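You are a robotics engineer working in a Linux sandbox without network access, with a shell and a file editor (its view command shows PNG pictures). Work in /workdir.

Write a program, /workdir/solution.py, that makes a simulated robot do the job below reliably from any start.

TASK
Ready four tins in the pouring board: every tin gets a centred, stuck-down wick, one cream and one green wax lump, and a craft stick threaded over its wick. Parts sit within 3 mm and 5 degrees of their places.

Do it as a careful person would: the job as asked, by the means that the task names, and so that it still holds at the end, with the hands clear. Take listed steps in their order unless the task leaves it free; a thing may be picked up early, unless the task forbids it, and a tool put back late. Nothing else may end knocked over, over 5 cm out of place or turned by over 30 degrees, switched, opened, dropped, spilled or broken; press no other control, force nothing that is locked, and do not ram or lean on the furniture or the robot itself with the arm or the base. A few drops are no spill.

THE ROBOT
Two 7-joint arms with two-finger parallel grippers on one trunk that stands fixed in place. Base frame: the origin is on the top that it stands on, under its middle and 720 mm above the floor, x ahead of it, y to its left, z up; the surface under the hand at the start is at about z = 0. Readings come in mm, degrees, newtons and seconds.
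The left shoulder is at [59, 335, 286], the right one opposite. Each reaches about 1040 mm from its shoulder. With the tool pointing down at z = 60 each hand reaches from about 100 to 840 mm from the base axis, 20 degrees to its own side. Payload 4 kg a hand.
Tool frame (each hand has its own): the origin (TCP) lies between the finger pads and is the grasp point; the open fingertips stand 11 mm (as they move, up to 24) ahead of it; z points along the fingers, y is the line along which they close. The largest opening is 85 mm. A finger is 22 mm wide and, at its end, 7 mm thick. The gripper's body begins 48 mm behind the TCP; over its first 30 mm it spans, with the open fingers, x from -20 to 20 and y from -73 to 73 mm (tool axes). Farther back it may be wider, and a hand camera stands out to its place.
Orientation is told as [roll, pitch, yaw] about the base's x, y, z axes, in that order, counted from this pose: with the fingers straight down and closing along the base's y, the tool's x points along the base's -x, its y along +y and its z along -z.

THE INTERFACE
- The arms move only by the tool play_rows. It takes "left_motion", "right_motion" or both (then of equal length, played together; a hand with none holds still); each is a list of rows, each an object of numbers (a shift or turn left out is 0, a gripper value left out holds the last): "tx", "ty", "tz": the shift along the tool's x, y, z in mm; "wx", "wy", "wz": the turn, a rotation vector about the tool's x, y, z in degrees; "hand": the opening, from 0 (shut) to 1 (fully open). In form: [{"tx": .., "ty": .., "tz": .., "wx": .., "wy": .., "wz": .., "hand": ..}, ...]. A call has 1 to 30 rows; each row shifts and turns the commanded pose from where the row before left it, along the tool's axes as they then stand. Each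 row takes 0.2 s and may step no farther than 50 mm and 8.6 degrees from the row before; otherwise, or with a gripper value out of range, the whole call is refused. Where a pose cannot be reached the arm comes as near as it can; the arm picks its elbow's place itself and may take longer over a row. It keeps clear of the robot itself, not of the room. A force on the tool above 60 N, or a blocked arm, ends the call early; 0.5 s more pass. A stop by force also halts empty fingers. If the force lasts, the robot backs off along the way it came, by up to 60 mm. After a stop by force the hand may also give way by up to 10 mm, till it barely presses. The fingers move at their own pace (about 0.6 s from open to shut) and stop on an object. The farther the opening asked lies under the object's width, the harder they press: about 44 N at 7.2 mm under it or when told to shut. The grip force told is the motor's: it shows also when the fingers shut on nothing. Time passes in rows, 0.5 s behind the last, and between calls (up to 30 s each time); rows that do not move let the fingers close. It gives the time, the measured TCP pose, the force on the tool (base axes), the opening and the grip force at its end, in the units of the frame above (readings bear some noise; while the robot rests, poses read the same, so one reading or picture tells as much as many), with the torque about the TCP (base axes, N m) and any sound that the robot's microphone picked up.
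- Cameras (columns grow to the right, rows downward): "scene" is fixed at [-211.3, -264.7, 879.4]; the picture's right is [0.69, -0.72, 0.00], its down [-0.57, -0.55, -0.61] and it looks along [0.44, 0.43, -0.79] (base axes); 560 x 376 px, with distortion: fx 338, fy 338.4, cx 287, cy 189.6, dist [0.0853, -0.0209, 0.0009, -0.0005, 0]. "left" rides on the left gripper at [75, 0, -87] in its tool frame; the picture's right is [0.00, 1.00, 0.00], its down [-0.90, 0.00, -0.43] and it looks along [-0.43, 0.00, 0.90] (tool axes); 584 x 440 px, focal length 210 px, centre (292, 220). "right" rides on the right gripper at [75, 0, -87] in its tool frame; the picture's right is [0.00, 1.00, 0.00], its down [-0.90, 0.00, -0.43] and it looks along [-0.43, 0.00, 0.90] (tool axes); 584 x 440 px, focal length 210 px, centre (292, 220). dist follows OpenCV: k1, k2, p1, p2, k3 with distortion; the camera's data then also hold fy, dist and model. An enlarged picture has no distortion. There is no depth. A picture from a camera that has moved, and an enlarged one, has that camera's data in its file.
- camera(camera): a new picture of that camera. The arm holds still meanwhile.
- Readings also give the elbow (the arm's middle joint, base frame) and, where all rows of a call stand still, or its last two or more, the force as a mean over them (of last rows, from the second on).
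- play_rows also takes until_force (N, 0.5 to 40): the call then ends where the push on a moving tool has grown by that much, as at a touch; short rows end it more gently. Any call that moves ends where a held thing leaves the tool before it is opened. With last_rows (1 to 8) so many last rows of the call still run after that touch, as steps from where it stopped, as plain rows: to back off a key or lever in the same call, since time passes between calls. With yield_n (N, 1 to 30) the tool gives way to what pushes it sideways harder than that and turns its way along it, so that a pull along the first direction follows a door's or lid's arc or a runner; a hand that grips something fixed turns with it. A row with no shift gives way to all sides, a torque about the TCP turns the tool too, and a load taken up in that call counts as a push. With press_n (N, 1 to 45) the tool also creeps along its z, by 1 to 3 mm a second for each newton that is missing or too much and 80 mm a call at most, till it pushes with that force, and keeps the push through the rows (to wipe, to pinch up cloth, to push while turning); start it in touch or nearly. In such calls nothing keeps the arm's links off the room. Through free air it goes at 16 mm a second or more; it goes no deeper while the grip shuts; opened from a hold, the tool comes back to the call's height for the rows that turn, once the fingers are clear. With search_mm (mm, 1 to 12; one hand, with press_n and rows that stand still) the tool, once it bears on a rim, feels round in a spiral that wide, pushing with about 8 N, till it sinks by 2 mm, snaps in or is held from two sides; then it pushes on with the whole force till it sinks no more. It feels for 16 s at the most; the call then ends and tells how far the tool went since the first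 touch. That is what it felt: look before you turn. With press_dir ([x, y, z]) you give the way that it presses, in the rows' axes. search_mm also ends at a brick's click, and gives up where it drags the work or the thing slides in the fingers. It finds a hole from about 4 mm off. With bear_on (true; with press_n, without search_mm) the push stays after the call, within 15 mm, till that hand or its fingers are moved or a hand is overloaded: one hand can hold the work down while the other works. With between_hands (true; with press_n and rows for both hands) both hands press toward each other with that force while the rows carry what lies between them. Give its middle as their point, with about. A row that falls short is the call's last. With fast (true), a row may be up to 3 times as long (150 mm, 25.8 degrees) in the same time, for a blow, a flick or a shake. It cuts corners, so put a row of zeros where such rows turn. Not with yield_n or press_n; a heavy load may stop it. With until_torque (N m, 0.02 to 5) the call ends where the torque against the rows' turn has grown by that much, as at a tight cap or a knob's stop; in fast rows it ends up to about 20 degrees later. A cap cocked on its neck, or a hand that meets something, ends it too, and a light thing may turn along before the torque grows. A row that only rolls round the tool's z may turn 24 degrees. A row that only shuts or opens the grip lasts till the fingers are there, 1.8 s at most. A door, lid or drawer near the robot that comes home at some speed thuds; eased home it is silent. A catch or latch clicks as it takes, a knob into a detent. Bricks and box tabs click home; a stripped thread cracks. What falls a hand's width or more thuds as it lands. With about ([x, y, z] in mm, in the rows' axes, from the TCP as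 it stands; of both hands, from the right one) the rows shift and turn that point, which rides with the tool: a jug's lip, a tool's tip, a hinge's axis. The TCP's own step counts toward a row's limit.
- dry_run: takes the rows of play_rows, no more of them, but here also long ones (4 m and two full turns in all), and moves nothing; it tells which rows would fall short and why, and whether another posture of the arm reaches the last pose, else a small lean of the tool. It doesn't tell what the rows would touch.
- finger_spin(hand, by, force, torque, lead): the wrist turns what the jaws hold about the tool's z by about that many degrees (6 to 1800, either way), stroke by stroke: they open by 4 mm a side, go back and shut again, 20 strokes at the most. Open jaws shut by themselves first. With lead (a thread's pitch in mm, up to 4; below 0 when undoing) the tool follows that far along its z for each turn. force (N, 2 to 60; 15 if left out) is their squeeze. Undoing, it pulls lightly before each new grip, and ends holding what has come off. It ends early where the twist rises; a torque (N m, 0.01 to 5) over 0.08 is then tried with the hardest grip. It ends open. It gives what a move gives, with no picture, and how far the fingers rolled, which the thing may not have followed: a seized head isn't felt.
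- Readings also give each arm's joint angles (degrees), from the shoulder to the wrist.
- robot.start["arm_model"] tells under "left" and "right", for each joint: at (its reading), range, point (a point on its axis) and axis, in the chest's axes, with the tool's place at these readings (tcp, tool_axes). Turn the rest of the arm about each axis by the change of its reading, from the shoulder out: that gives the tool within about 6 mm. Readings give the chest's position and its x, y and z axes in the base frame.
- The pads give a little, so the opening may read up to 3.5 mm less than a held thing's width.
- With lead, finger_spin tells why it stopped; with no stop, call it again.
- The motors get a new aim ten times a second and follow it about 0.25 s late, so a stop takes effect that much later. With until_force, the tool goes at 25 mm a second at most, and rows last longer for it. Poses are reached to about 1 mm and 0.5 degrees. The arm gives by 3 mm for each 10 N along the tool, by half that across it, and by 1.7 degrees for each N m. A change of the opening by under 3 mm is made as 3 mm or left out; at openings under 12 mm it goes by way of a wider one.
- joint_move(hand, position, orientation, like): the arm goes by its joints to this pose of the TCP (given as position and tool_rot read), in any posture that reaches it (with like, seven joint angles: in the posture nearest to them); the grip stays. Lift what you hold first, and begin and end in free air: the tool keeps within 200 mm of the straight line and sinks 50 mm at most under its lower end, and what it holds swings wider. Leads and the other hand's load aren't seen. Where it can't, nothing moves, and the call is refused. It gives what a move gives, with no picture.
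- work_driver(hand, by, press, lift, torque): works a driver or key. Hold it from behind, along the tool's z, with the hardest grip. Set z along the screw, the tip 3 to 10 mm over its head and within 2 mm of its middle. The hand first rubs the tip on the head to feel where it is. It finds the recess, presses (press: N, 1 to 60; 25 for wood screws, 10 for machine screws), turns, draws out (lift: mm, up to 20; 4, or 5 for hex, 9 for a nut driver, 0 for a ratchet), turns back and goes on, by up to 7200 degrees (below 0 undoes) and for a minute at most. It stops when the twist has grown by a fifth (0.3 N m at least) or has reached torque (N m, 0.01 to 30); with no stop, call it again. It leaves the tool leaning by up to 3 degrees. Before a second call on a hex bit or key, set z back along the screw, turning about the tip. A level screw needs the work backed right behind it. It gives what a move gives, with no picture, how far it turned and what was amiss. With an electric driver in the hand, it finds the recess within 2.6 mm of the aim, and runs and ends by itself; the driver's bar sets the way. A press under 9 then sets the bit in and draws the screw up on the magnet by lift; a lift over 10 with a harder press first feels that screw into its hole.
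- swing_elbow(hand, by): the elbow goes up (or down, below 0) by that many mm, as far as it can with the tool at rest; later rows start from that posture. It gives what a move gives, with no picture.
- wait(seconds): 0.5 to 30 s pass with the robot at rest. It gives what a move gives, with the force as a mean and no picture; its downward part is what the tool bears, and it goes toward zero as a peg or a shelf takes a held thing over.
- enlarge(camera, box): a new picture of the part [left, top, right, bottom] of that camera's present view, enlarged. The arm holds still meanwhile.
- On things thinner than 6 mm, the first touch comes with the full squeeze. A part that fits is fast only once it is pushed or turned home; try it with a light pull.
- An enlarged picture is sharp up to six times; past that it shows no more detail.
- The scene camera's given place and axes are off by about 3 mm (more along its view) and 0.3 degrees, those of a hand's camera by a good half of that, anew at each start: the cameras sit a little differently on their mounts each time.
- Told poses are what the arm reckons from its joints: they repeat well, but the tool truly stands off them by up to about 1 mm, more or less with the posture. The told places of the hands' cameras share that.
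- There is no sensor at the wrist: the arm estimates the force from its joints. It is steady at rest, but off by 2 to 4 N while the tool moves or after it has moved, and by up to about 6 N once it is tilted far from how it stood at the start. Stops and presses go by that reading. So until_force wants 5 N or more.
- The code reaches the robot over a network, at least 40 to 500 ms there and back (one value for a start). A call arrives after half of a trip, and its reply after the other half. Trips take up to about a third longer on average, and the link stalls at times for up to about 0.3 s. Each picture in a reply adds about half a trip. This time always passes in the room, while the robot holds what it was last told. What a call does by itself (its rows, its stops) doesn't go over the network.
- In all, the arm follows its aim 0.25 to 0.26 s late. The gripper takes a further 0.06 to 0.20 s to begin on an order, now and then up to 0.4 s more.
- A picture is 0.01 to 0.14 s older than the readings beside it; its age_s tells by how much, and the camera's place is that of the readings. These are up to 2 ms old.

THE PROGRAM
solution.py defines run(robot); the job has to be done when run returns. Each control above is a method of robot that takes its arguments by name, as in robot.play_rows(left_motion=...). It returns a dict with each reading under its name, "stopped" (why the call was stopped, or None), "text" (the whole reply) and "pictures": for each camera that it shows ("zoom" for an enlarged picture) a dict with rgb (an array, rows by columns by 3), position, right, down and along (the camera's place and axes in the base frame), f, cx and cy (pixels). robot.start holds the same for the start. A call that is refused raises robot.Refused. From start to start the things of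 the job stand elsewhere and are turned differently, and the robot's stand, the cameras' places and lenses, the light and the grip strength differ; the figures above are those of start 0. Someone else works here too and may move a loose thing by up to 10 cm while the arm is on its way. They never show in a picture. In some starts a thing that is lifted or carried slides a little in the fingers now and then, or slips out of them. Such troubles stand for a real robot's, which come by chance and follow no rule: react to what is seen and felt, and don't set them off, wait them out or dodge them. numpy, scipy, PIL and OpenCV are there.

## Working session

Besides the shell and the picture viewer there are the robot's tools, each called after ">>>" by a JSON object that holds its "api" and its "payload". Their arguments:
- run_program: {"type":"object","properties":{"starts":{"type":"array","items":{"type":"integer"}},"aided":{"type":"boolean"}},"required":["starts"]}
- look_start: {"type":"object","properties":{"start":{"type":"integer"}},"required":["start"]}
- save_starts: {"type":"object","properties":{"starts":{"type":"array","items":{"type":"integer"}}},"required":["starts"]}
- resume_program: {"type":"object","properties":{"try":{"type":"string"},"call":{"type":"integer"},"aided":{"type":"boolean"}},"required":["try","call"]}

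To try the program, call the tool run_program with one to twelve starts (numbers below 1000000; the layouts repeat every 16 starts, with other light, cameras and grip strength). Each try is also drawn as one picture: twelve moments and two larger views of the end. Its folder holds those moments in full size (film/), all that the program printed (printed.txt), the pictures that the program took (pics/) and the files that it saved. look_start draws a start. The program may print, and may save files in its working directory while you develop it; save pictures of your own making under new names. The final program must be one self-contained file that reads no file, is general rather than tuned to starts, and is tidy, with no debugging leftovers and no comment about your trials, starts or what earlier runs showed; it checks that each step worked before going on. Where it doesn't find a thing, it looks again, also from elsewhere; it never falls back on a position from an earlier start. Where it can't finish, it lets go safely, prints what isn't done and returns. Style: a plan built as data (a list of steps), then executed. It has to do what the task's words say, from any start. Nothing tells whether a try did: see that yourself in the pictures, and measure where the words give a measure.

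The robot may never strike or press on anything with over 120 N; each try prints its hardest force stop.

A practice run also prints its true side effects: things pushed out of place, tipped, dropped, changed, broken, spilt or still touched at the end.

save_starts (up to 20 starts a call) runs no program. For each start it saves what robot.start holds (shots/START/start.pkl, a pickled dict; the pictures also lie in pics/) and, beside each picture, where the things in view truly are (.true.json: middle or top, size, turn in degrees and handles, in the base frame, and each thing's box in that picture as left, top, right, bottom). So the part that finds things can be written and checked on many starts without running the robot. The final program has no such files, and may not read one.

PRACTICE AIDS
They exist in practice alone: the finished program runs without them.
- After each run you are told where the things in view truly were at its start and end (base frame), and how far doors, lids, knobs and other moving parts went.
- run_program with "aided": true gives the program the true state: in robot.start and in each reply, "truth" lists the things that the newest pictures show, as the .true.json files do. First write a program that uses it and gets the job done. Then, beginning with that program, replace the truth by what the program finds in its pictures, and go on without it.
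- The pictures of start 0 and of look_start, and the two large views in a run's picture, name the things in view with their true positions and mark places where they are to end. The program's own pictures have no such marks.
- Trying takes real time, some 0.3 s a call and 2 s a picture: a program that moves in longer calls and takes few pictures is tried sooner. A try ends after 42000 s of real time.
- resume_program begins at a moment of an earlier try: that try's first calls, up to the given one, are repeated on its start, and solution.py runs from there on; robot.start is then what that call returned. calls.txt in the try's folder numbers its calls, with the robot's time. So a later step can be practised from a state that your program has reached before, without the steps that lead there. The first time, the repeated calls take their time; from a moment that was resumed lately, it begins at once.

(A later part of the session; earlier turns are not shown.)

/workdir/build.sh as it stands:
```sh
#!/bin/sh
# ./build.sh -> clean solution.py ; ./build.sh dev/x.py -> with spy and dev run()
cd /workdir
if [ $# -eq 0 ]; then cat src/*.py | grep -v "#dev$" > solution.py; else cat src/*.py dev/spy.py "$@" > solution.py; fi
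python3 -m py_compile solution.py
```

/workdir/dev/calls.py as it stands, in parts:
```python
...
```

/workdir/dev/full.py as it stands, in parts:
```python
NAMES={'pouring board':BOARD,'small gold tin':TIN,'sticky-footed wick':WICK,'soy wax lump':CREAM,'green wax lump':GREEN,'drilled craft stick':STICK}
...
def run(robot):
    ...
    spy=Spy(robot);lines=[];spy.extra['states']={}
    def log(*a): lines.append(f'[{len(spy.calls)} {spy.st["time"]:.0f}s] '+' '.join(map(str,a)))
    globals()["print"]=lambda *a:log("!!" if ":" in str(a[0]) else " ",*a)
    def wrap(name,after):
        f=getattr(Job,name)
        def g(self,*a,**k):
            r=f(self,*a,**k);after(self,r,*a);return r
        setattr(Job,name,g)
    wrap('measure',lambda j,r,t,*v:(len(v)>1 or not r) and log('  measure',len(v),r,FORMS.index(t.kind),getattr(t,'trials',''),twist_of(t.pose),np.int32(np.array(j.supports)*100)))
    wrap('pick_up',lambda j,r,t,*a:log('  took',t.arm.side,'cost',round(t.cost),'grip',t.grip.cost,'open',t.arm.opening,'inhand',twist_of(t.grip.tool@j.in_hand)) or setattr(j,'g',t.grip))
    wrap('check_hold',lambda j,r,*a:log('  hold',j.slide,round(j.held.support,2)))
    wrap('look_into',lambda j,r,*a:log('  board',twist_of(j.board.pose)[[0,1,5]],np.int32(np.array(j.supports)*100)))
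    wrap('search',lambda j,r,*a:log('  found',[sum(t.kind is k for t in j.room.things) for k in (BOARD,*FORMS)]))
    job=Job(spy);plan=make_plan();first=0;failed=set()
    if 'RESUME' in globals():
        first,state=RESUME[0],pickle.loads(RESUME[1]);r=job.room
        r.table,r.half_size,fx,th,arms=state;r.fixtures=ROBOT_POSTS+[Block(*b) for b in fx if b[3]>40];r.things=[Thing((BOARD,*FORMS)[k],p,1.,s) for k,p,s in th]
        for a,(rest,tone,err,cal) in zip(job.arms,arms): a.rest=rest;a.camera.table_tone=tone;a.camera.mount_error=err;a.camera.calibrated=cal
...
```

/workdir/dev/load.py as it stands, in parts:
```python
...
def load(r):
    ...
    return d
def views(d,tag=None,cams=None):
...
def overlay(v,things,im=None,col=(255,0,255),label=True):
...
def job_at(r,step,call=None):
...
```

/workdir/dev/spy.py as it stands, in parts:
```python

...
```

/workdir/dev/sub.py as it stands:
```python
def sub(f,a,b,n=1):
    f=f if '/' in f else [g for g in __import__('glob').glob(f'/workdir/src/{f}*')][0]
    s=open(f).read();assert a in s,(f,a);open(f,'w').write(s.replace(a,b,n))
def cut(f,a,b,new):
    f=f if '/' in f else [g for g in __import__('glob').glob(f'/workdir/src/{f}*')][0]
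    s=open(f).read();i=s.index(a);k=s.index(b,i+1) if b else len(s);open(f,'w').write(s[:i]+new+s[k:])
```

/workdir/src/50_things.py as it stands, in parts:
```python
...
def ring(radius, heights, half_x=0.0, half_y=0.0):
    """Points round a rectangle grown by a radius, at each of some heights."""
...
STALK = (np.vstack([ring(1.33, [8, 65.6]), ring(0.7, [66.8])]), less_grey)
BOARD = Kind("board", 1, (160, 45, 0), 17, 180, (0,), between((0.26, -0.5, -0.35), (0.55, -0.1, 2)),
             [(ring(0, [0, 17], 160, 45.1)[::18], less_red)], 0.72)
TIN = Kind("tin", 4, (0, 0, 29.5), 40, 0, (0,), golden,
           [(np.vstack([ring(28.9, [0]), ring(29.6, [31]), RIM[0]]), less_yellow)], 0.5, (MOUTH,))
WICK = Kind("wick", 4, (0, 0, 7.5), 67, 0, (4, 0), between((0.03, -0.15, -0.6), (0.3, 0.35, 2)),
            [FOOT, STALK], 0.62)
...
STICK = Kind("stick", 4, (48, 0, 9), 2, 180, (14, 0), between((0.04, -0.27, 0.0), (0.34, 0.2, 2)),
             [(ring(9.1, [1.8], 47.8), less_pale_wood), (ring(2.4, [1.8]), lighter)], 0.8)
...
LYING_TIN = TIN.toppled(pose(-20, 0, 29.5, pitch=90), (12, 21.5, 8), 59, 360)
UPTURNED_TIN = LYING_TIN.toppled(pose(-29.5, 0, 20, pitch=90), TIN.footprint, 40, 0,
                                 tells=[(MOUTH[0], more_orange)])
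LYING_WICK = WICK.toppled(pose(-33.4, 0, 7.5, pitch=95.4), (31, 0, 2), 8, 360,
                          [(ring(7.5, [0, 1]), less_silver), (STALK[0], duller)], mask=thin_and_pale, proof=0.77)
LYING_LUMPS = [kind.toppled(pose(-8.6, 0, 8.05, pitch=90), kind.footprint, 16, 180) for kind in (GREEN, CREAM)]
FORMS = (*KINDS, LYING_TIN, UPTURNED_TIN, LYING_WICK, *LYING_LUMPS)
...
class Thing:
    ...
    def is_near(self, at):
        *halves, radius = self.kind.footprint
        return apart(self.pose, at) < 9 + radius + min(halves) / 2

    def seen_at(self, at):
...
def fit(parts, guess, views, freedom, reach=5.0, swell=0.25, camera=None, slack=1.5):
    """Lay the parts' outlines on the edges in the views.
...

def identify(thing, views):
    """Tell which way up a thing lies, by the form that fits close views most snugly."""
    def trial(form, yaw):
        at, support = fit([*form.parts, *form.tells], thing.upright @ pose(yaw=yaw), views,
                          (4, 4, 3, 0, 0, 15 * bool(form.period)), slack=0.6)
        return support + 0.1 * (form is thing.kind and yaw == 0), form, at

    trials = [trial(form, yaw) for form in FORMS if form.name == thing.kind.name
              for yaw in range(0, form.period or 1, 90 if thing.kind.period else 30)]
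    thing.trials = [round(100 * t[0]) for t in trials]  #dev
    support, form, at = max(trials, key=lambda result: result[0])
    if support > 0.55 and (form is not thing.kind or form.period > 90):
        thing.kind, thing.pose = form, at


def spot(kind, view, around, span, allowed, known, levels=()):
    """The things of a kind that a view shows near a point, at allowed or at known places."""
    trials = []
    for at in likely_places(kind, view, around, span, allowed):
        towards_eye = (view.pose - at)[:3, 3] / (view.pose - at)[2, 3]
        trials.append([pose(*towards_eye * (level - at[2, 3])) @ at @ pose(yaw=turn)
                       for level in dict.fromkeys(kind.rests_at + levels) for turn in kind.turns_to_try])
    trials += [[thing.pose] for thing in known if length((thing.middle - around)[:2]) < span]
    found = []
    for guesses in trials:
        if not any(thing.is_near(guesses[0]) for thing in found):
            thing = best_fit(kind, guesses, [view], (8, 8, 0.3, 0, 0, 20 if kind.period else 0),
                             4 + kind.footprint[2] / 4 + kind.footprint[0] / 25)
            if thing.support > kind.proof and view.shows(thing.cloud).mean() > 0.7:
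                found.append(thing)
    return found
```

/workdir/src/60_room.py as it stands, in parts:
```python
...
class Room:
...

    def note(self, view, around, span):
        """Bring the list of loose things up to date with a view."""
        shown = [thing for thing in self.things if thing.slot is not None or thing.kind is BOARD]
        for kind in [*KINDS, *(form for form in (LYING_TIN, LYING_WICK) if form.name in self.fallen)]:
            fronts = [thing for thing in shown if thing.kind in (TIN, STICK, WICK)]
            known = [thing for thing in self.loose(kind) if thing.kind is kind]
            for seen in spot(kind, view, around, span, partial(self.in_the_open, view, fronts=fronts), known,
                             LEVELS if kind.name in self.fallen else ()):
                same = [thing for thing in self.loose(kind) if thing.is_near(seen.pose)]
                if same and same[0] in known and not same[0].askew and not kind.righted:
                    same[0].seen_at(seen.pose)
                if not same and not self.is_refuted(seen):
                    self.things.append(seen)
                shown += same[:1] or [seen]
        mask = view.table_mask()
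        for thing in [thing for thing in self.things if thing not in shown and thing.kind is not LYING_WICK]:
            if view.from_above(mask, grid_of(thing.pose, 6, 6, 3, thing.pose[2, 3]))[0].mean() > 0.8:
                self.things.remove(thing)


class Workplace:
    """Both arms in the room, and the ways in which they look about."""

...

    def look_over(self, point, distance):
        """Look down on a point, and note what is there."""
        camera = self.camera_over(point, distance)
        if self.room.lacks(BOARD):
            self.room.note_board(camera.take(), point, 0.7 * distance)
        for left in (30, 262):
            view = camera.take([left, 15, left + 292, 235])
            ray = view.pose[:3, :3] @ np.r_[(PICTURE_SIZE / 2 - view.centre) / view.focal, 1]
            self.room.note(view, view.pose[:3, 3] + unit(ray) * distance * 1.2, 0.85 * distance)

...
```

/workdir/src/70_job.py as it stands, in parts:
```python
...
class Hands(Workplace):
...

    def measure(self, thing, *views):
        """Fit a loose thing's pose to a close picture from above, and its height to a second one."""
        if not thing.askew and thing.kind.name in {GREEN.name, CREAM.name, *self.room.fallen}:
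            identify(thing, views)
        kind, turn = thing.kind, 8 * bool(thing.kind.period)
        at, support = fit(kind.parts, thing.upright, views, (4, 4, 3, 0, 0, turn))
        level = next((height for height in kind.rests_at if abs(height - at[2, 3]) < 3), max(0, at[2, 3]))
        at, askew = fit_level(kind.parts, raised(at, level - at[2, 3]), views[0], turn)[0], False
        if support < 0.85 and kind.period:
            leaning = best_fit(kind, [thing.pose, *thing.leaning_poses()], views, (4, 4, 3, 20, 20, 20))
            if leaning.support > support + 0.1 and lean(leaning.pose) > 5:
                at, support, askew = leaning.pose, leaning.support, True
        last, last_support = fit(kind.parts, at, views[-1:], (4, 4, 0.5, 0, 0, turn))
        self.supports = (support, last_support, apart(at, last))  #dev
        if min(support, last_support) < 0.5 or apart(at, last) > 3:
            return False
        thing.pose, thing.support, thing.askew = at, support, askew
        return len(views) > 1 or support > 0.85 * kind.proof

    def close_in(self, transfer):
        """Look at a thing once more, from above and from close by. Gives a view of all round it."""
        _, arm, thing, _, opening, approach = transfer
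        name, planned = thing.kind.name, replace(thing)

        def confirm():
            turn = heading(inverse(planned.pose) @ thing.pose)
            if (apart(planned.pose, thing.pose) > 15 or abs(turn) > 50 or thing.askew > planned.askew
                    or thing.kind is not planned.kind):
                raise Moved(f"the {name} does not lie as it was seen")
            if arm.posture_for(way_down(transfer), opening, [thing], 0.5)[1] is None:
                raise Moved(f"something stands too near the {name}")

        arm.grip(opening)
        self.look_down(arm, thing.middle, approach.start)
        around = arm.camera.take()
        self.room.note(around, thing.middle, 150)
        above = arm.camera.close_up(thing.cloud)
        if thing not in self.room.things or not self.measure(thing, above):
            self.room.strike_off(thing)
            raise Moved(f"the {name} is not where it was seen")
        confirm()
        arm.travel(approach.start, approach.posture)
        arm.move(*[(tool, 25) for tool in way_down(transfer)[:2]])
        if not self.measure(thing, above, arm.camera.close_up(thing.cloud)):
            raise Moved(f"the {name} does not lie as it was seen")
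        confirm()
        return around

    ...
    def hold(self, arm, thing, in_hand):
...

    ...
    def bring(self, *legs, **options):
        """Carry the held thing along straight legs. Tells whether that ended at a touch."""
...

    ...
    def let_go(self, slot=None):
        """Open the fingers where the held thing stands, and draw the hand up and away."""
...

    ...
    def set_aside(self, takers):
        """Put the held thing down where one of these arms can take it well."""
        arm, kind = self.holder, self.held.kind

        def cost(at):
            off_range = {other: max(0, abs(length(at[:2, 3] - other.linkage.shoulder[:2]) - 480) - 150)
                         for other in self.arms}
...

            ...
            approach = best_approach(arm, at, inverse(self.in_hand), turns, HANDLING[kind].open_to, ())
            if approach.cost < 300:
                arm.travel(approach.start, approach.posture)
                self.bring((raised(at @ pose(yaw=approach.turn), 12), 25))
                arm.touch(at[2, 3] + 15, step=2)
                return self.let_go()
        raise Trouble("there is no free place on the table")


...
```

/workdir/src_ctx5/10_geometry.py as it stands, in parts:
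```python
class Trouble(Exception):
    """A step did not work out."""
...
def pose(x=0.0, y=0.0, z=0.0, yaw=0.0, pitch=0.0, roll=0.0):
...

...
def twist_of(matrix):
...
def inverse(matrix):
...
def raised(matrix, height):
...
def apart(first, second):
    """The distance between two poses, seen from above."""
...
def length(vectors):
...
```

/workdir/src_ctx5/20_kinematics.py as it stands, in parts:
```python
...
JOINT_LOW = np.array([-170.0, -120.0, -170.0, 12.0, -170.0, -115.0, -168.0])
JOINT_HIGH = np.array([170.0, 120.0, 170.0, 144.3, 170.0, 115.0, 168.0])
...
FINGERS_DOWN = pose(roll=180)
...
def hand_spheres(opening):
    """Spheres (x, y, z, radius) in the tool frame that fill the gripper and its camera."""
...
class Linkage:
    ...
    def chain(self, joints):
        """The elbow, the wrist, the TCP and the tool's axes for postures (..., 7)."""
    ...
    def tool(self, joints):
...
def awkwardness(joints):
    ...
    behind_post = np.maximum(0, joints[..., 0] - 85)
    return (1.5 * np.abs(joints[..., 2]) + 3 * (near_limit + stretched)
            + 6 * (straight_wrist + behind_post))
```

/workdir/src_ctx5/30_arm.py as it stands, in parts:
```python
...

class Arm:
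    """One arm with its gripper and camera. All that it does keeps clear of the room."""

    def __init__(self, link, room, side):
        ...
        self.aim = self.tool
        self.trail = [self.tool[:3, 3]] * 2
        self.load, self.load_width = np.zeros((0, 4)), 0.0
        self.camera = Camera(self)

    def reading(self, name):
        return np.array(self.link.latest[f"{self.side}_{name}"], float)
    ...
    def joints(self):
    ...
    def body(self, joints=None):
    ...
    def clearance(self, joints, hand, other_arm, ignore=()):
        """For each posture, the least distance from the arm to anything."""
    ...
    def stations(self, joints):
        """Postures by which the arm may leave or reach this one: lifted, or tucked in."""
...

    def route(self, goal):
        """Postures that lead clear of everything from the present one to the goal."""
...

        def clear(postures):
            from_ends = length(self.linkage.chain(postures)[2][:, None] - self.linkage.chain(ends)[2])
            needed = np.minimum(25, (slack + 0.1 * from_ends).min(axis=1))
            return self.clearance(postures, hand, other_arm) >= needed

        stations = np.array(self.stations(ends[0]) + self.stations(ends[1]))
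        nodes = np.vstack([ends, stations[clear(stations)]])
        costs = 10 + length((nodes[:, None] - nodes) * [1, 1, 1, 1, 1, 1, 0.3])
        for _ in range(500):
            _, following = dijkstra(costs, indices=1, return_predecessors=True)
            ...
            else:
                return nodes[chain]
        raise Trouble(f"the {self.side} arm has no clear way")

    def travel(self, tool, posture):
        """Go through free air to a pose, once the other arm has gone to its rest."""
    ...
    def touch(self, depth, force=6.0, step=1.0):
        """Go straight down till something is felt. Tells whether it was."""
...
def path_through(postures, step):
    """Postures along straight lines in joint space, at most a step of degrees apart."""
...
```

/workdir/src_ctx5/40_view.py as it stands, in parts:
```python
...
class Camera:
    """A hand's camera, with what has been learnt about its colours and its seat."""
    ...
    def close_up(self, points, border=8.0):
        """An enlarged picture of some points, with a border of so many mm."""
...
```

```bash
cd /workdir && sed -i 's/tells=\[(MOUTH\[0\], more_orange)\]/tells=[(ring(27.4, [40]), more_orange)]/' src/50_things.py && cat > dev/fall.py <<'E'
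PATIENCE=45
def before(job,spy,log,plan):
    job.room.fallen={k.name for k in (TIN,WICK,STICK)}
    return [s._replace(needs=None if 'stick' in s.name else s.needs) for s in plan if not any(w in s.name for w in ('lump','checked','secured'))]
E
./build.sh dev/full.py dev/fall.py
```

```text
(no output)
```

>>> {"api": "resume_program", "payload": {"try": "037_start109", "call": 266, "aided": true}}

```text
start 109: the program ran to its end; ended at 1562 s after 567 calls; force stops 0; side effects: none; picture: runs/038_start109/film.png
truly, at the start (base frame, mm): pouring board middle [427.0, 279.0, 9.0], turned -18.0 degrees; small gold tin middle [66.0, 669.0, 20.0], turned -115.0 degrees; sticky-footed wick middle [244.0, 102.0, 37.0], turned -20.0 degrees; green wax lump middle [454.0, 854.0, 9.0], turned 22.0 degrees; drilled craft stick middle [367.0, 49.0, 15.0], turned -72.0 degrees; small gold tin middle [175.0, 326.0, 20.0], turned -52.0 degrees; sticky-footed wick middle [228.0, 59.0, 37.0], turned -20.0 degrees; soy wax lump middle [321.0, 713.0, 15.0], turned -128.0 degrees; green wax lump middle [322.0, 579.0, 9.0], turned 88.0 degrees; drilled craft stick middle [381.0, 3.0, 15.0], turned -72.0 degrees; small gold tin middle [439.0, 506.0, 20.0], turned -20.0 degrees; sticky-footed wick middle [212.0, 16.0, 37.0], turned -20.0 degrees; soy wax lump middle [351.0, 438.0, 9.0], turned -13.0 degrees; green wax lump middle [353.0, 475.0, 9.0], turned -51.0 degrees; drilled craft stick middle [396.0, -43.0, 15.0], turned -72.0 degrees; small gold tin middle [252.0, 826.0, 20.0], turned 4.0 degrees
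truly, at the end (base frame, mm): pouring board middle [427.0, 279.0, 9.0], turned -18.0 degrees; small gold tin middle [319.0, 314.0, 28.0], turned -143.0 degrees; green wax lump middle [454.0, 854.0, 9.0], turned 22.0 degrees; drilled craft stick middle [334.0, 128.0, 2.0], turned 101.0 degrees; small gold tin middle [391.0, 290.0, 28.0], turned -61.0 degrees; sticky-footed wick middle [211.0, 164.0, 4.0], turned 77.0 degrees; green wax lump middle [322.0, 579.0, 9.0], turned 88.0 degrees; drilled craft stick middle [388.0, 108.0, 6.0], turned 101.0 degrees; small gold tin middle [535.0, 244.0, 28.0], turned -71.0 degrees; soy wax lump middle [351.0, 438.0, 9.0], turned -13.0 degrees; green wax lump middle [353.0, 475.0, 9.0], turned -51.0 degrees; drilled craft stick middle [411.0, 114.0, 1.0], turned -83.0 degrees; small gold tin middle [463.0, 267.0, 28.0], turned -61.0 degrees; sticky-footed wick middle [298.0, 44.0, 7.0], turned 9.0 degrees; drilled craft stick middle [375.0, 123.0, 2.0], turned 101.0 degrees; wick plate middle [218.0, 38.0, 2.0], turned -109.0 degrees
```

```bash
cd /workdir && cat > dev/lg.sh <<'E'
#!/bin/sh
# dev/lg.sh 038_start109 [from to]: short log
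grep -vE ' board \[| hold | pressed \[|inspected|pressed home$' /workdir/runs/$1/log.txt | sed -E 's/ [0-9]+s\]/]/; s/ +/ /g; s/\. / /g; s/-0 /0 /g; s/\[([0-9]+), ([0-9]+, ){8,}([0-9]+)\]/[\1..\3]/; s/tin [1-4], [a-z ]+: //' | awk -v a=${2:-0} -v b=${3:-99999} '{n=substr($1,2)+0; if(n>=a&&n<=b) print substr($0,1,120)}'
E
chmod +x dev/lg.sh; dev/lg.sh 038_start109 | head -120
```

```text
[0] 00 survey
[130] found [1..0]
[133] 01 tin 1, set in
[154] measure 2 True 0 [73..36] [456.5 465 0 0 0 0 ] [92 90 69]
[159] took left cost 355 grip 0.0 open 58.8 inhand [ 0 0 0 0.2 -0.1 0 ]
[165] let go [ 0.3 0 5 0.1 0 -165.2]
[180] 03 tin 2, set in
[187] measure 2 True 0 [61..30] [370.6 546.1 0 0 0 0 ] [86 90 55]
[192] took left cost 172 grip 0.0 open 58.8 inhand [-0.3 0 0.2 0 0 0.2]
[198] let go [ 0.3 0.2 6.6 -0.1 0 135.1]
[213] 05 tin 3, set in
[220] measure 2 True 0 [63..32] [184.1 297.8 0 0 0 0 ] [ 87 80 116]
[225] took left cost 459 grip 210.0 open 58.0 inhand [-0.1 0 0.1 -0.3 0.1 -0.1]
[231] let go [ -0.1 0.3 6.3 -0.2 0.2 150 ]
[245] 07 tin 4, set in
[252] measure 2 True 5 [8, 64, 12, 58, 14, 6] [202.9 447.4 0 0 0 64.7] [ 74 59 218]
[257] took left cost 405 grip 250 open 58.8 inhand [-20.3 0.1 29.3 -0.1 90 -0.1]
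[261] let go [157.5 654.9 -0.3 0 -0.1 180 ]
[263] !! the tin was set down for a better grip
[268] !! the tin does not lie as it was seen
[275] measure 2 True 6 [22..63] [157 655.1 0 0 0 180 ] [76 78 73]
[280] took left cost 502 grip 250 open 58.4 inhand [-29.3 -0.1 19.8 0.1 89.9 0.1]
[284] let go [ 157.2 654.2 -0.4 0.2 0 -179.9]
[286] !! the tin was set down for a better grip
[294] measure 2 True 5 [7, 57, 18, 46, 19, 6] [ 157.6 666.8 0 0 0 -179.6] [76 65 82]
[299] took left cost 499 grip 250 open 58.4 inhand [-20.1 0 29.7 -0.2 90 0.1]
[303] let go [ 157.3 654.7 -1.1 -0.5 0.6 -179.9]
[305] !! the tin was set down for a better grip
[313] measure 2 True 0 [66..29] [ 157.5 654.9 0 0 0 -179.9] [91 92 42]
[318] took left cost 296 grip 0.0 open 58.0 inhand [-0.1 0 0.2 -0.1 0 0.2]
[324] let go [ 0.3 0.3 7.7 -0.2 0.2 -134.9]
[338] 09 tin 1, wick
[345] measure 2 True 2 [76..2] [270.1 75.5 0 0 0 0 ] [85 94 70]
[350] took left cost 209 grip 0.0 open 2.3 inhand [-0.2 0 -0.1 0.1 0 -0.1]
[357] let go [ 0.6 0.2 -11.3 -0.1 0.3 -149.9]
[360] 10 tin 2, wick
[364] measure 1 False 2 [24..7] [232.8 125.5 4 0 0 0 ] [31 26 25]
[364] !! the wick is not where it was seen
[368] measure 1 False 2 [18..0] [204.7 49.2 4 0 0 0 ] [16 15 50]
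[368] !! the wick is not where it was seen
[375] measure 2 True 7 [22, 78, 0, 48, 0] [269.7 150.2 5 0 0 70.2] [75 72 46]
[380] took left cost 533 grip 250 open 2.3 inhand [-33.3 0 6.8 -0.2 95.3 -0.2]
[384] let go [270.1 75.9 -3.2 0 -0.1 74.8]
[386] !! the wick was set down for a better grip
[393] measure 2 True 2 [80..4] [271.4 78.8 0 0 0 74.8] [92 90 53]
[398] took left cost 144 grip 0.0 open 2.3 inhand [-0.3 0 0.4 0.1 0.1 -0.3]
[405] let go [ 0.9 0.1 -11.1 0 0 90 ]
[408] 11 tin 3, wick
[412] measure 1 False 7 [8, 43, 0, 34, 0] [226.5 -13.2 0 0 0 74.5] [33 33 98]
[412] !! the wick is not where it was seen
[416] measure 1 False 2 [21..16] [253.5 72.7 4 0 0 0 ] [16 16 74]
[416] !! the wick is not where it was seen
[420] measure 1 False 2 [22..16] [246.4 54.4 4 0 0 0 ] [ 15 16 125]
[420] !! the wick is not where it was seen
[424] measure 1 False 2 [13..0] [226.8 1.4 4 0 0 0 ] [ 7 12 60]
[424] !! the wick is not where it was seen
[428] measure 1 False 7 [8, 44, 0, 35, 0] [239.7 22.6 0 0 0 74.3] [47 34 71]
[428] !! the wick is not where it was seen
[432] measure 1 False 2 [25..2] [337.7 58.4 4 0 0 0 ] [25 25 7]
[432] !! the wick is not where it was seen
[449] !! the wick does not lie as it was seen
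[456] measure 2 True 7 [13, 47, 10, 29, 2] [341.3 29.8 5 0 0 -71.3] [ 71 67 218]
[458] !! the fingers met something beside the wick
[465] measure 1 False 7 [13, 43, 21, 35, 16] [-47.7 435.5 0 0 0 92.4] [60 35 66]
[465] !! the wick is not where it was seen
[470] measure 1 False 7 [0, 10, 0, 0, 0] [275.1 166.4 0 0 0 70.5] [0 0 0]
[470] !! the wick is not where it was seen
[478] measure 2 True 7 [5, 61, 17, 36, 0] [341.4 29.2 5 0 0 -71 ] [ 62 65 169]
[481] !! the wick was drawn clear for a better grip
[487] measure 1 False 7 [6, 45, 16, 28, 0] [310.9 38.9 5 0 0 -71 ] [35 35 21]
[487] !! the wick is not where it was seen
[494] measure 2 True 7 [6, 47, 3, 38, 5] [323.3 39.9 5 0 0 -80.2] [ 59 53 280]
[496] !! the fingers met something beside the wick
[504] measure 2 True 7 [7, 96, 4, 50, 3] [322.5 39.6 5 0 0 -80.2] [ 88 100 11]
[507] !! the wick was drawn clear for a better grip
[513] measure 1 False 7 [15, 19, 15, 2, 0] [295.4 53.5 5.3 -45.2 -17.9 -82.2] [64 64 2]
[513] !! the wick is not where it was seen
[519] measure 1 False 7 [7, 41, 16, 37, 15] [-44.2 282.5 0 0 0 92.7] [65 39 53]
[519] !! the wick is not where it was seen
[519] FAILED tin 3, wick
[519] 12 tin 4, wick
[528] measure 2 False 7 [24, 41, 7, 35, 10] [-49.8 333 0 0 0 90.2] [ 60 61 1108]
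[528] !! the wick does not lie as it was seen
[534] !! the wick does not lie as it was seen
[537] !! the left arm has no clear way
[539] !! the left arm has no clear way
[541] !! the left arm has no clear way
[543] !! the left arm has no clear way
[545] !! the left arm has no clear way
[547] !! the left arm has no clear way
[549] !! the left arm has no clear way
[549] FAILED tin 4, wick
[549] 13 tin 1, stick
[551] !! the left arm has no clear way
[552] !! the left arm has no clear way
[553] !! the left arm has no clear way
[554] !! the left arm has no clear way
[555] !! the left arm has no clear way
[556] !! the left arm has no clear way
[557] !! the left arm has no clear way
[558] !! the left arm has no clear way
[558] FAILED tin 1, stick
[558] 14 tin 2, stick
[559] !! the left arm has no clear way
[560] !! the left arm has no clear way
[561] !! the left arm has no clear way
[562] !! the left arm has no clear way
[563] !! the left arm has no clear way
[564] !! the left arm has no clear way
[565] !! the left arm has no clear way
[566] !! the left arm has no clear way
[566] FAILED tin 2, stick
[566] left [-0.71, 1.42, 1.99, -0.28, -0.08, -0.09]
[566] right [-0.32, -1.62, -0.13, -0.04, 0.07, 0.01]
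```

```bash
cd /workdir && cat > /tmp/a.py <<'E'
exec(open('/workdir/dev/load.py').read())
d=load('038_start109');ims=[]
for c,p in ((372,(269.7,150.2,5,70.2)),(375,(269.7,150.2,5,70.2)),(453,(341.3,29.8,5,-71.3)),(456,(341.3,29.8,5,-71.3)),(465,(-47.7,435.5,0,92.4)),(428,(239.7,22.6,0,74.3)),(487,(310.9,38.9,5,-71)),(504,(322.5,39.6,5,-80.2))):
    i=max(i for i,l in enumerate(d['log']) if l[3]['call']<=c);v=views(d,[i])[0]
    ims.append(cv2.resize(overlay(v,[Thing(LYING_WICK,pose(*p))],label=False),None,fx=.6,fy=.6,interpolation=cv2.INTER_AREA))
cv2.imwrite('/workdir/pics/m.png',np.vstack([np.hstack(ims[i:i+4]) for i in range(0,len(ims),4)])[...,::-1])
j=job_at('038_start109',13);a=j.arms[0];print(a.joints,a.tool[:3,3],a.rest,j.arms[1].joints)
h=hand_spheres(a.opening);S=np.array([a.joints]+a.stations(a.joints));print(a.clearance(S,h,a.partner.body()))
for s in S[1:]: print(np.round(s),round(a.clearance(path_through(np.array([a.joints,s]),3),h,a.partner.body()).min()))
E
python3 /tmp/a.py 2>&1 | tail -24| cut -c1-200; python3 dev/calls.py 038_109 529 538 | cut -c1-120
```

```text
[ 77.8  11.9 -48.2 140.9  -0.2  43.4 143.5] [-48.9 227.6 134.8] [-96.04  -6.75   0.    86.56   0.   100.19  71.7 ] [-88.6  -6.9   3.9  86.6   0.5 100.3 -58.6]
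[20.88 17.09 40.37 40.37 12.22 31.27 32.38 40.32 40.32 40.32 40.32 40.32 40.32 40.32 40.32 40.32 40.32]
[ 71.   0. -48. 135.  -9.  58. 156.] 16
[ 80.   9. -48. 128.  -3.  57. 143.] 21
[ 86.  13. -48. 107.  -1.  75. 136.] 21
[101.  26. -48.  68.   7. 102. 123.] 12
[ 78.  -7.   0.  87.   0. 100. 144.] -57
[ 78.  -7.   0.  87.   0. 100.   0.] -69
[ 78. -25.   0.  90.   0. 115. 144.] -7
[ 78. -25.   0.  90.   0. 115.   0.] -7
[ 39.  -7.   0.  87.   0. 100. 144.] -33
[ 39.  -7.   0.  87.   0. 100.   0.] -33
[ 39. -25.   0.  90.   0. 115. 144.] -13
[ 39. -25.   0.  90.   0. 115.   0.] -14
[-26.  -7.   0.  87.   0. 100. 144.] -10
[-26.  -7.   0.  87.   0. 100.   0.] -10
[-26. -25.   0.  90.   0. 115. 144.] -1
[-26. -25.   0.  90.   0. 115.   0.] -1
529 play_ l 1  1491s [-51.2, 333.0, 42.2] [ -0. -25.   0.] F [-0.  0.  2.] o 8.1  
530 play_ l 8  1494s [-50.6, 332.7, 134.6] [ -0. -25.   0.] F [-0. -0. -1.] o 8.1  
531 play_ l 1  1495s [-50.8, 332.8, 135.0] [ -0. -25.   0.] F [-0. -0. -1.] o 0.0  
532 joint l 0  1505s [-48.9, 227.7, 108.1] [  0.  15. -90.] F [ 0. -0.  0.] o 0.0  
533 camera left
534 enlarge left
535 play_ l 1  1508s [-48.9, 227.7, 108.1] [  0.  15. -90.] F [ 0. -0.  0.] o 8.1  
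536 play_ l 3  1510s [-49.0, 227.3, 135.1] [  0.  15. -90.] F [-0. -0. -0.] o 8.1  
537 play_ l 1  1512s [-48.9, 227.6, 134.8] [  0.  15. -90.] F [-0. -0. -0.] o 0.0  
538 play_ l 1  1514s [-48.9, 227.6, 134.8] [  0.  15. -90.] F [-0. -0. -0.] o 8.1  
```

View /workdir/pics/m.png

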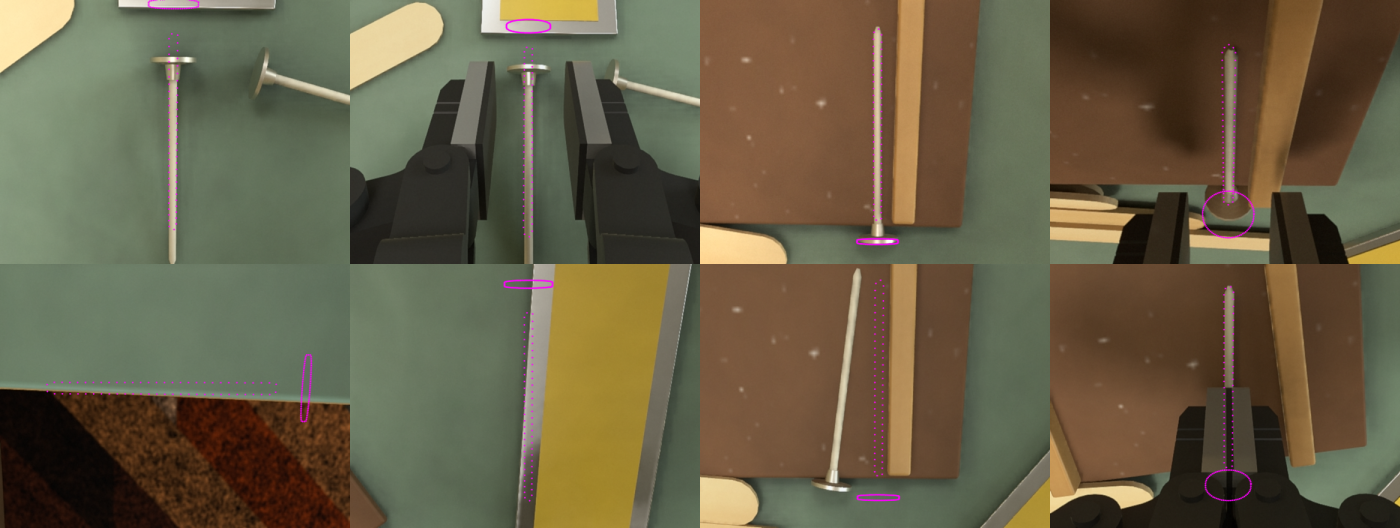

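```bash
cd /workdir && cat > /tmp/e.py <<'E'
exec(open('dev/sub.py').read())
sub('50','[(ring(7.5, [0, 1]), less_silver), (STALK[0], duller)], mask=thin_and_pale, proof=0.77)','''[(STALK[0], duller), *3 * [(ring(7.5, [0, 1]), less_silver)]],
                          mask=thin_and_pale, proof=0.7)''')
sub('50','''        return apart(self.pose, at) < 9 + radius + min(halves) / 2
''','''        beyond = np.abs(inverse(self.upright) @ at)[:2, 3] - halves
        return length(beyond.clip(0)) < 6 + 1.2 * radius
''')
cut('50','def identify(','def spot(','''def identify(thing, views):
    """Tell which way up a thing lies, by the form that fits close views most snugly."""
    def trial(form, shift, yaw):
        at, support = fit([*form.parts, *form.tells], thing.upright @ pose(shift, yaw=yaw), views,
                          (4, 4, 3, 0, 0, 15 * bool(form.period)), slack=0.6)
        return support + 0.1 * (form is thing.kind and yaw == 0), form, at

    trials = [trial(form, shift, yaw) for form in FORMS if form.name == thing.kind.name
              for shift in ((0, -7, 7, -14, 14) if thing.kind is form is LYING_WICK else [0])
              for yaw in range(0, form.period or 1, 90 if thing.kind.period else 30)]
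    support, form, at = max(trials, key=lambda result: result[0])
    thing.trials = sorted(round(100 * t[0]) for t in trials)[-2:]  #dev
    if support > 0.5 and (form.righted or thing.kind.righted):
        thing.kind, thing.pose = form, at


''')
# routes
sub('30','''        self.trail = [self.tool[:3, 3]] * 2
''','''        self.trail, self.visited = [self.tool[:3, 3]] * 2, []
''')
sub('30','def route(self, goal):','def route(self, goal, margin=25.0):')
sub('30','np.minimum(25, (slack','np.minimum(margin, (slack')
sub('30','self.stations(ends[0]) + self.stations(ends[1]))','self.stations(ends[0]) + self.stations(ends[1]) + self.visited[-10:])')
sub('30','''                return nodes[chain]
''','''                self.visited += list(nodes[chain[1:]])
                return nodes[chain]
        if margin > 10:
            return self.route(goal, 10)
''')
s=open('src/70_job.py').read();a=s.index('    def measure(self');b=s.index('    def close_in(');m=s[a:b];open('src/70_job.py','w').write(s[:a]+s[b:])
sub('60','''    def look_over(self''',m+'''    def note(self, view, around, span):
        """Note what a view shows, and try each doubtful find by an enlarged picture."""
        for thing in self.room.note(view, around, span):
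            if thing.support < 0.9 and not self.measure(replace(thing), view.camera.close_up(thing.cloud)):
                self.room.things.remove(thing)

    def look_over(self''')
sub('60','self.room.note(view, view.pose','self.note(view, view.pose')
sub('70','self.room.note(around,','self.note(around,')
sub('60','''up to date with a view."""
''','''up to date with a view. Gives those that are new."""
        old = list(self.things)
''')
sub('60','''                self.things.remove(thing)


class''','''                self.things.remove(thing)
        return [thing for thing in self.things if thing not in old]


class''')
sub('70','''                self.bring((raised(at @ pose(yaw=approach.turn), 12), 25))
                arm.touch(at[2, 3] + 15, step=2)''','''                self.bring((raised(at @ pose(yaw=approach.turn), 15), 25))
                arm.touch(at[2, 3] + 25, step=2)''')
E
python3 /tmp/e.py
python3 - <<'E'
s=open('/workdir/dev/full.py').read()
s=s.replace("np.int32(np.array(j.supports)*100)))\n    wrap('pick_up'","np.int32(np.array(j.supports)*100),'TRUE'*(not r and any(NAMES.get(x['name'],BOARD).name==t.kind.name and length((x['centre']-t.middle)[:2])<15 for x in spy.truth or []))))\n    wrap('pick_up'")
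open('/workdir/dev/full.py','w').write(s)
E
sed -i "s/grep -vE ' board/grep -vE 'measure 1 False.*] \$| board/" dev/lg.sh
./build.sh dev/full.py dev/fall.py
```

```text
(no output)
```

>>> {"api": "resume_program", "payload": {"try": "037_start104", "call": 321, "aided": true}}

```text
start 104: the program ran to its end; ended at 1208 s after 270 calls; force stops 0; side effects: pour tin is still touched; picture: runs/039_start104/film.png
truly, at the start (base frame, mm): pouring board middle [319.0, 97.0, 9.0], turned -95.0 degrees; small gold tin middle [452.0, 45.0, 20.0], turned -40.0 degrees; sticky-footed wick middle [174.0, -101.0, 37.0], turned 8.0 degrees; soy wax lump middle [420.0, 234.0, 9.0], turned -162.0 degrees; green wax lump middle [276.0, 426.0, 9.0], turned 99.0 degrees; drilled craft stick middle [407.0, -132.0, 15.0], turned -92.0 degrees; small gold tin middle [199.0, 351.0, 20.0], turned -171.0 degrees; sticky-footed wick middle [180.0, -147.0, 37.0], turned 8.0 degrees; soy wax lump middle [547.0, 218.0, 9.0], turned -37.0 degrees; green wax lump middle [485.0, 411.0, 9.0], turned -91.0 degrees; drilled craft stick middle [406.0, -180.0, 15.0], turned -92.0 degrees; small gold tin middle [155.0, 587.0, 20.0], turned -3.0 degrees; sticky-footed wick middle [187.0, -192.0, 37.0], turned 8.0 degrees; soy wax lump middle [76.0, 148.0, 9.0], turned -147.0 degrees; green wax lump middle [346.0, 405.0, 9.0], turned 172.0 degrees; drilled craft stick middle [404.0, -228.0, 15.0], turned -92.0 degrees
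truly, at the end (base frame, mm): pouring board middle [319.0, 97.0, 9.0], turned -95.0 degrees; small gold tin middle [309.0, -16.0, 28.0], turned -71.0 degrees; sticky-footed wick middle [183.0, -97.0, 37.0], turned 10.0 degrees; soy wax lump middle [420.0, 234.0, 9.0], turned -162.0 degrees; green wax lump middle [276.0, 426.0, 9.0], turned 99.0 degrees; drilled craft stick middle [400.0, -117.0, 15.0], turned -93.0 degrees; small gold tin middle [211.0, 629.0, 124.0], turned -105.0 degrees; sticky-footed wick middle [239.0, 24.0, 4.0], turned 5.0 degrees; soy wax lump middle [547.0, 218.0, 9.0], turned -37.0 degrees; green wax lump middle [485.0, 411.0, 9.0], turned -91.0 degrees; drilled craft stick middle [389.0, -129.0, 16.0], turned -95.0 degrees; small gold tin middle [331.0, 628.0, 30.0], turned 60.0 degrees; sticky-footed wick middle [221.0, -122.0, 34.0], turned 6.0 degrees; soy wax lump middle [76.0, 148.0, 9.0], turned -147.0 degrees; green wax lump middle [346.0, 405.0, 9.0], turned 172.0 degrees; drilled craft stick middle [347.0, -264.0, 12.0], turned 124.0 degrees
```

```bash
cd /workdir && dev/lg.sh 039_start104 | grep -v 'took' | head -120; grep -c 'measure 1 False' runs/039_start104/log.txt
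```

```text
[0] 00 survey
[28] measure 1 False 0 [32, 34] [143.5 386.1 -0.1 0 0 0 ] [61 35 51] TRUE
[132] found [1..0]
[134] 01 tin 1, set in
[151] measure 2 True 0 [35, 73] [461.6 123.5 0 0 0 0 ] [89 82 37] 
[162] let go [ 0.2 0.2 6.2 -0.1 -0.1 -60.1]
[177] 03 tin 2, set in
[181] !! the tin does not lie as it was seen
[186] !! the tin does not lie as it was seen
[193] !! the tin does not lie as it was seen
[201] measure 2 True 6 [29, 72] [166.1 254.6 0 0 0 0 ] [81 78 16] 
[210] let go [212.4 629.9 -0.6 0 0.3 165 ]
[212] !! the tin was set down for a better grip
[222] measure 2 True 6 [21, 79] [108 12.7 0 0 0 0 ] [81 76 53] 
[231] let go [ 94.4 -180.8 0.8 0 0 179.8]
[233] !! the tin was set down for a better grip
[243] measure 2 True 6 [25, 65] [143.8 384.8 0 0 0 0 ] [81 77 80] 
[252] let go [332.4 630.3 0.6 0 0.4 149.7]
[254] !! the tin was set down for a better grip
[263] measure 2 True 5 [45, 53] [212 629.3 0 0 0 164.9] [71 72 56] 
[268] !! the left arm has no clear way
[268] !! the left arm has no clear way
[268] !! the left arm has no clear way
[268] !! the left arm has no clear way
[268] !! the left arm has no clear way
[268] FAILED tin 2, set in
[268] 05 tin 3, set in
[268] !! the left arm has no clear way
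[268] !! the left arm has no clear way
[268] !! the left arm has no clear way
[268] !! the left arm has no clear way
[268] !! the left arm has no clear way
[268] !! the left arm has no clear way
[268] !! the left arm has no clear way
[268] !! the left arm has no clear way
[268] FAILED tin 3, set in
[268] 07 tin 4, set in
[268] !! the left arm has no clear way
[268] !! the left arm has no clear way
[268] !! the left arm has no clear way
[268] !! the left arm has no clear way
[268] !! the left arm has no clear way
[268] !! the left arm has no clear way
[268] !! the left arm has no clear way
[268] !! the left arm has no clear way
[268] FAILED tin 4, set in
[268] 09 tin 1, wick
[268] !! the left arm has no clear way
[268] !! the left arm has no clear way
[268] !! the left arm has no clear way
[268] !! the left arm has no clear way
[268] !! the left arm has no clear way
[268] !! the left arm has no clear way
[268] !! the left arm has no clear way
[268] !! the left arm has no clear way
[268] FAILED tin 1, wick
[268] 10 tin 2, wick
[268] FAILED tin 2, wick
[268] 11 tin 3, wick
[268] FAILED tin 3, wick
[268] 12 tin 4, wick
[268] FAILED tin 4, wick
[268] 13 tin 1, stick
[268] !! the left arm has no clear way
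[268] !! the left arm has no clear way
[268] !! the left arm has no clear way
[268] !! the left arm has no clear way
[268] !! the left arm has no clear way
[268] !! the left arm has no clear way
[268] !! the left arm has no clear way
[268] !! the left arm has no clear way
[268] FAILED tin 1, stick
[268] 14 tin 2, stick
[268] !! the left arm has no clear way
[268] !! the left arm has no clear way
[268] !! the left arm has no clear way
[268] !! the left arm has no clear way
[268] !! the left arm has no clear way
[268] !! the left arm has no clear way
[268] !! the left arm has no clear way
[268] !! the left arm has no clear way
[268] FAILED tin 2, stick
[268] left [-0.29, 2.4, -0.09, -0.21, 0.04, 0.08]
[268] right [0.0, 0.0, 0.0, 0.0, 0.0, 0.0]
4
```

```bash
cd /workdir && sed -i 's/| awk -v a=/| uniq | awk -v a=/' dev/lg.sh && cat > /tmp/a.py <<'E'
exec(open('/workdir/dev/load.py').read())
d=load('039_start104')
j=job_at('039_start104',5);j.overviews=views(d,range(6));a=j.arms[0];print(a.joints,twist_of(a.tool@FINGERS_DOWN),a.rest)
T=pose(212,629.3,95,164.9)@LYING_TIN.righted[1];j.hold(a,Thing(TIN,T),inverse(a.tool)@T)
def tr(tool,q):
    print('goal',twist_of(tool@FINGERS_DOWN),q)
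    h=np.vstack([a.load,hand_spheres(a.opening)])
    for e in (a.joints,q):
        S=np.array([e]+a.stations(e));print(a.clearance(S,h,a.partner.body()).round())
        print([round(a.clearance(path_through(np.array([e,s]),3),h,a.partner.body()).min()) for s in S])
    sys.exit()
a.travel=tr
j.set_aside(j.arms)
E
python3 /tmp/a.py 2>&1 | tail -24| cut -c1-200
```

```text
[-89.3  26.2   3.7 123.9 -44.3  50.8 -37.1] [211.   628.9  131.   -46.81   6.35 158.61] [-95.96  -6.75   0.    86.56   0.   100.19  69.8 ]
goal [205.85 628.68 115.86   7.56 -56.75  13.78] [-114.46   42.36    0.    143.09   95.79  -56.38    6.52]
[  10.   10.   40.  -35.   10.   40. -107.   10.   13. -214.   40.   40.   40.   40.   40.   40.   40.   40.   40.   40.   40.   40.]
[10, 9, 10, -35, 3, 10, -107, -15, 10, -214, -11, -16, 5, 5, -4, -4, 6, 6, -8, -8, 5, 5]
[  40.   40.    3.   40.  -69.   40. -177.   40.   40.   40.   40.   40.   40.   40.   40.   40.   40.   40.   40.]
[40, 40, 3, 37, -69, 10, -177, -101, -101, -87, -88, -158, -158, -137, -137, -149, -149, -126, -127]
```

```bash
cd /workdir && cat > /tmp/e.py <<'E'
exec(open('dev/sub.py').read())
cut('30','    def route(self','''        nodes = np.vstack([ends''','''    def route(self, goal):
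        """Postures that lead clear of everything from the present one to the goal."""
        stations = np.array(self.stations(self.joints) + self.stations(goal) + self.visited[-10:])
        scattered = self.random.normal(self.random.choice(stations, 120), 30).clip(JOINT_LOW, JOINT_HIGH)
        route = self.route_over(stations, goal, 25) or self.route_over(np.vstack([stations, scattered]), goal, 15)
        if not route:
            raise NoWay(f"the {self.side} arm has no clear way")
        self.visited += route[1:]
        return route

    def route_over(self, stations, goal, margin):
        """The shortest way over some of the stations that keeps a margin, as far as its ends allow."""
        hand, other_arm = np.vstack([self.load, hand_spheres(self.opening)]), self.partner.body()
        ends = np.array([self.joints, goal])
        slack = self.clearance(ends, hand, other_arm) - 1

        def clear(postures):
            from_ends = length(self.linkage.chain(postures)[2][:, None] - self.linkage.chain(ends)[2])
            needed = np.minimum(margin, (slack + 0.1 * from_ends).min(axis=1))
            return self.clearance(postures, hand, other_arm) >= needed

''')
sub('30','''                self.visited += list(nodes[chain[1:]])
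                return nodes[chain]
        if margin > 10:
            return self.route(goal, 10)
        raise Trouble(f"the {self.side} arm has no clear way")
''','''                return list(nodes[chain])
        return []
''')
sub('30','range(500)','range(1000)')
sub('30','''class Arm:''','''class NoWay(Trouble):
    """An arm cannot get to a posture."""


class Arm:''')
sub('30','''        self.camera = Camera(self)
''','''        self.camera = Camera(self)
        self.random = np.random.default_rng(0)
''')
sub('70','''            if approach.cost < 300:
                arm.travel(approach.start, approach.posture)
                self.bring((raised(at @ pose(yaw=approach.turn), 15), 25))
                arm.touch(at[2, 3] + 25, step=2)
                return self.let_go()
''','''            with suppress(NoWay):
                if approach.cost < 300:
                    arm.travel(approach.start, approach.posture)
                    self.bring((raised(at @ pose(yaw=approach.turn), 15), 25))
                    arm.touch(at[2, 3] + 25, step=2)
                    return self.let_go()
''')
sub('20','''    return (1.5 * np.abs(joints[..., 2]) + 3''','''    return (1.5 * np.abs(joints[..., 2]) + 40 * (joints[..., 5] < 0) + 3''')
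E
python3 /tmp/e.py; sed -i '/^def tr/,$d' /tmp/a.py; cat >> /tmp/a.py <<'E'
import time
for k in range(3):
    t=time.time();print(np.round(a.route(np.array([-114.46,42.36,0,143.09,95.79,-56.38,6.52]))),time.time()-t)
E
python3 /tmp/a.py 2>&1 | tail -24| cut -c1-200; ./build.sh dev/full.py dev/fall.py
```

```text
[-89.3  26.2   3.7 123.9 -44.3  50.8 -37.1] [211.   628.9  131.   -46.81   6.35 158.61] [-95.96  -6.75   0.    86.56   0.   100.19  69.8 ]
[[ -89.   26.    4.  124.  -44.   51.  -37.]
 [ -89.   16.   53.  144.   92.   18.  -17.]
 [-114.   31.    0.  142.  103.  -58.   -8.]
 [-114.   42.    0.  143.   96.  -56.    7.]] 3.282130718231201
[[ -89.   26.    4.  124.  -44.   51.  -37.]
 [ -89.   16.   53.  144.   92.   18.  -17.]
 [-114.   31.    0.  142.  103.  -58.   -8.]
 [-114.   42.    0.  143.   96.  -56.    7.]] 0.30274033546447754
[[ -89.   26.    4.  124.  -44.   51.  -37.]
 [ -89.   16.   53.  144.   92.   18.  -17.]
 [-114.   31.    0.  142.  103.  -58.   -8.]
 [-114.   42.    0.  143.   96.  -56.    7.]] 0.5008623600006104
```

>>> {"api": "resume_program", "payload": {"try": "039_start104", "call": 575, "aided": true}}

```text
start 104: the program ran to its end; ended at 3329 s after 1217 calls; force stops 0; side effects: pour wick broken; pour stick is still touched; picture: runs/040_start104/film.png
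truly, at the start (base frame, mm): pouring board middle [319.0, 97.0, 9.0], turned -95.0 degrees; small gold tin middle [452.0, 45.0, 20.0], turned -40.0 degrees; sticky-footed wick middle [174.0, -101.0, 37.0], turned 8.0 degrees; soy wax lump middle [420.0, 234.0, 9.0], turned -162.0 degrees; green wax lump middle [276.0, 426.0, 9.0], turned 99.0 degrees; drilled craft stick middle [407.0, -132.0, 15.0], turned -92.0 degrees; small gold tin middle [199.0, 351.0, 20.0], turned -171.0 degrees; sticky-footed wick middle [180.0, -147.0, 37.0], turned 8.0 degrees; soy wax lump middle [547.0, 218.0, 9.0], turned -37.0 degrees; green wax lump middle [485.0, 411.0, 9.0], turned -91.0 degrees; drilled craft stick middle [406.0, -180.0, 15.0], turned -92.0 degrees; small gold tin middle [155.0, 587.0, 20.0], turned -3.0 degrees; sticky-footed wick middle [187.0, -192.0, 37.0], turned 8.0 degrees; soy wax lump middle [76.0, 148.0, 9.0], turned -147.0 degrees; green wax lump middle [346.0, 405.0, 9.0], turned 172.0 degrees; drilled craft stick middle [404.0, -228.0, 15.0], turned -92.0 degrees
truly, at the end (base frame, mm): pouring board middle [213.0, 90.0, 15.0], turned 129.0 degrees; small gold tin middle [191.0, 122.0, 39.0], turned 176.0 degrees; sticky-footed wick middle [183.0, -97.0, 37.0], turned 10.0 degrees; soy wax lump middle [451.0, 244.0, 9.0], turned -143.0 degrees; green wax lump middle [276.0, 426.0, 9.0], turned 99.0 degrees; drilled craft stick middle [400.0, -96.0, 1.0], turned -92.0 degrees; small gold tin middle [212.0, 629.0, 30.0], turned -105.0 degrees; sticky-footed wick middle [245.0, 26.0, 4.0], turned 1.0 degrees; soy wax lump middle [547.0, 218.0, 9.0], turned -37.0 degrees; green wax lump middle [485.0, 411.0, 9.0], turned -91.0 degrees; drilled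 craft stick middle [284.0, 1.0, 91.0], turned -51.0 degrees; small gold tin middle [331.0, 628.0, 30.0], turned 60.0 degrees; sticky-footed wick middle [221.0, -122.0, 34.0], turned 6.0 degrees; soy wax lump middle [76.0, 148.0, 9.0], turned -147.0 degrees; green wax lump middle [346.0, 405.0, 9.0], turned 172.0 degrees; drilled craft stick middle [344.0, -259.0, 11.0], turned 131.0 degrees
CRASH
```

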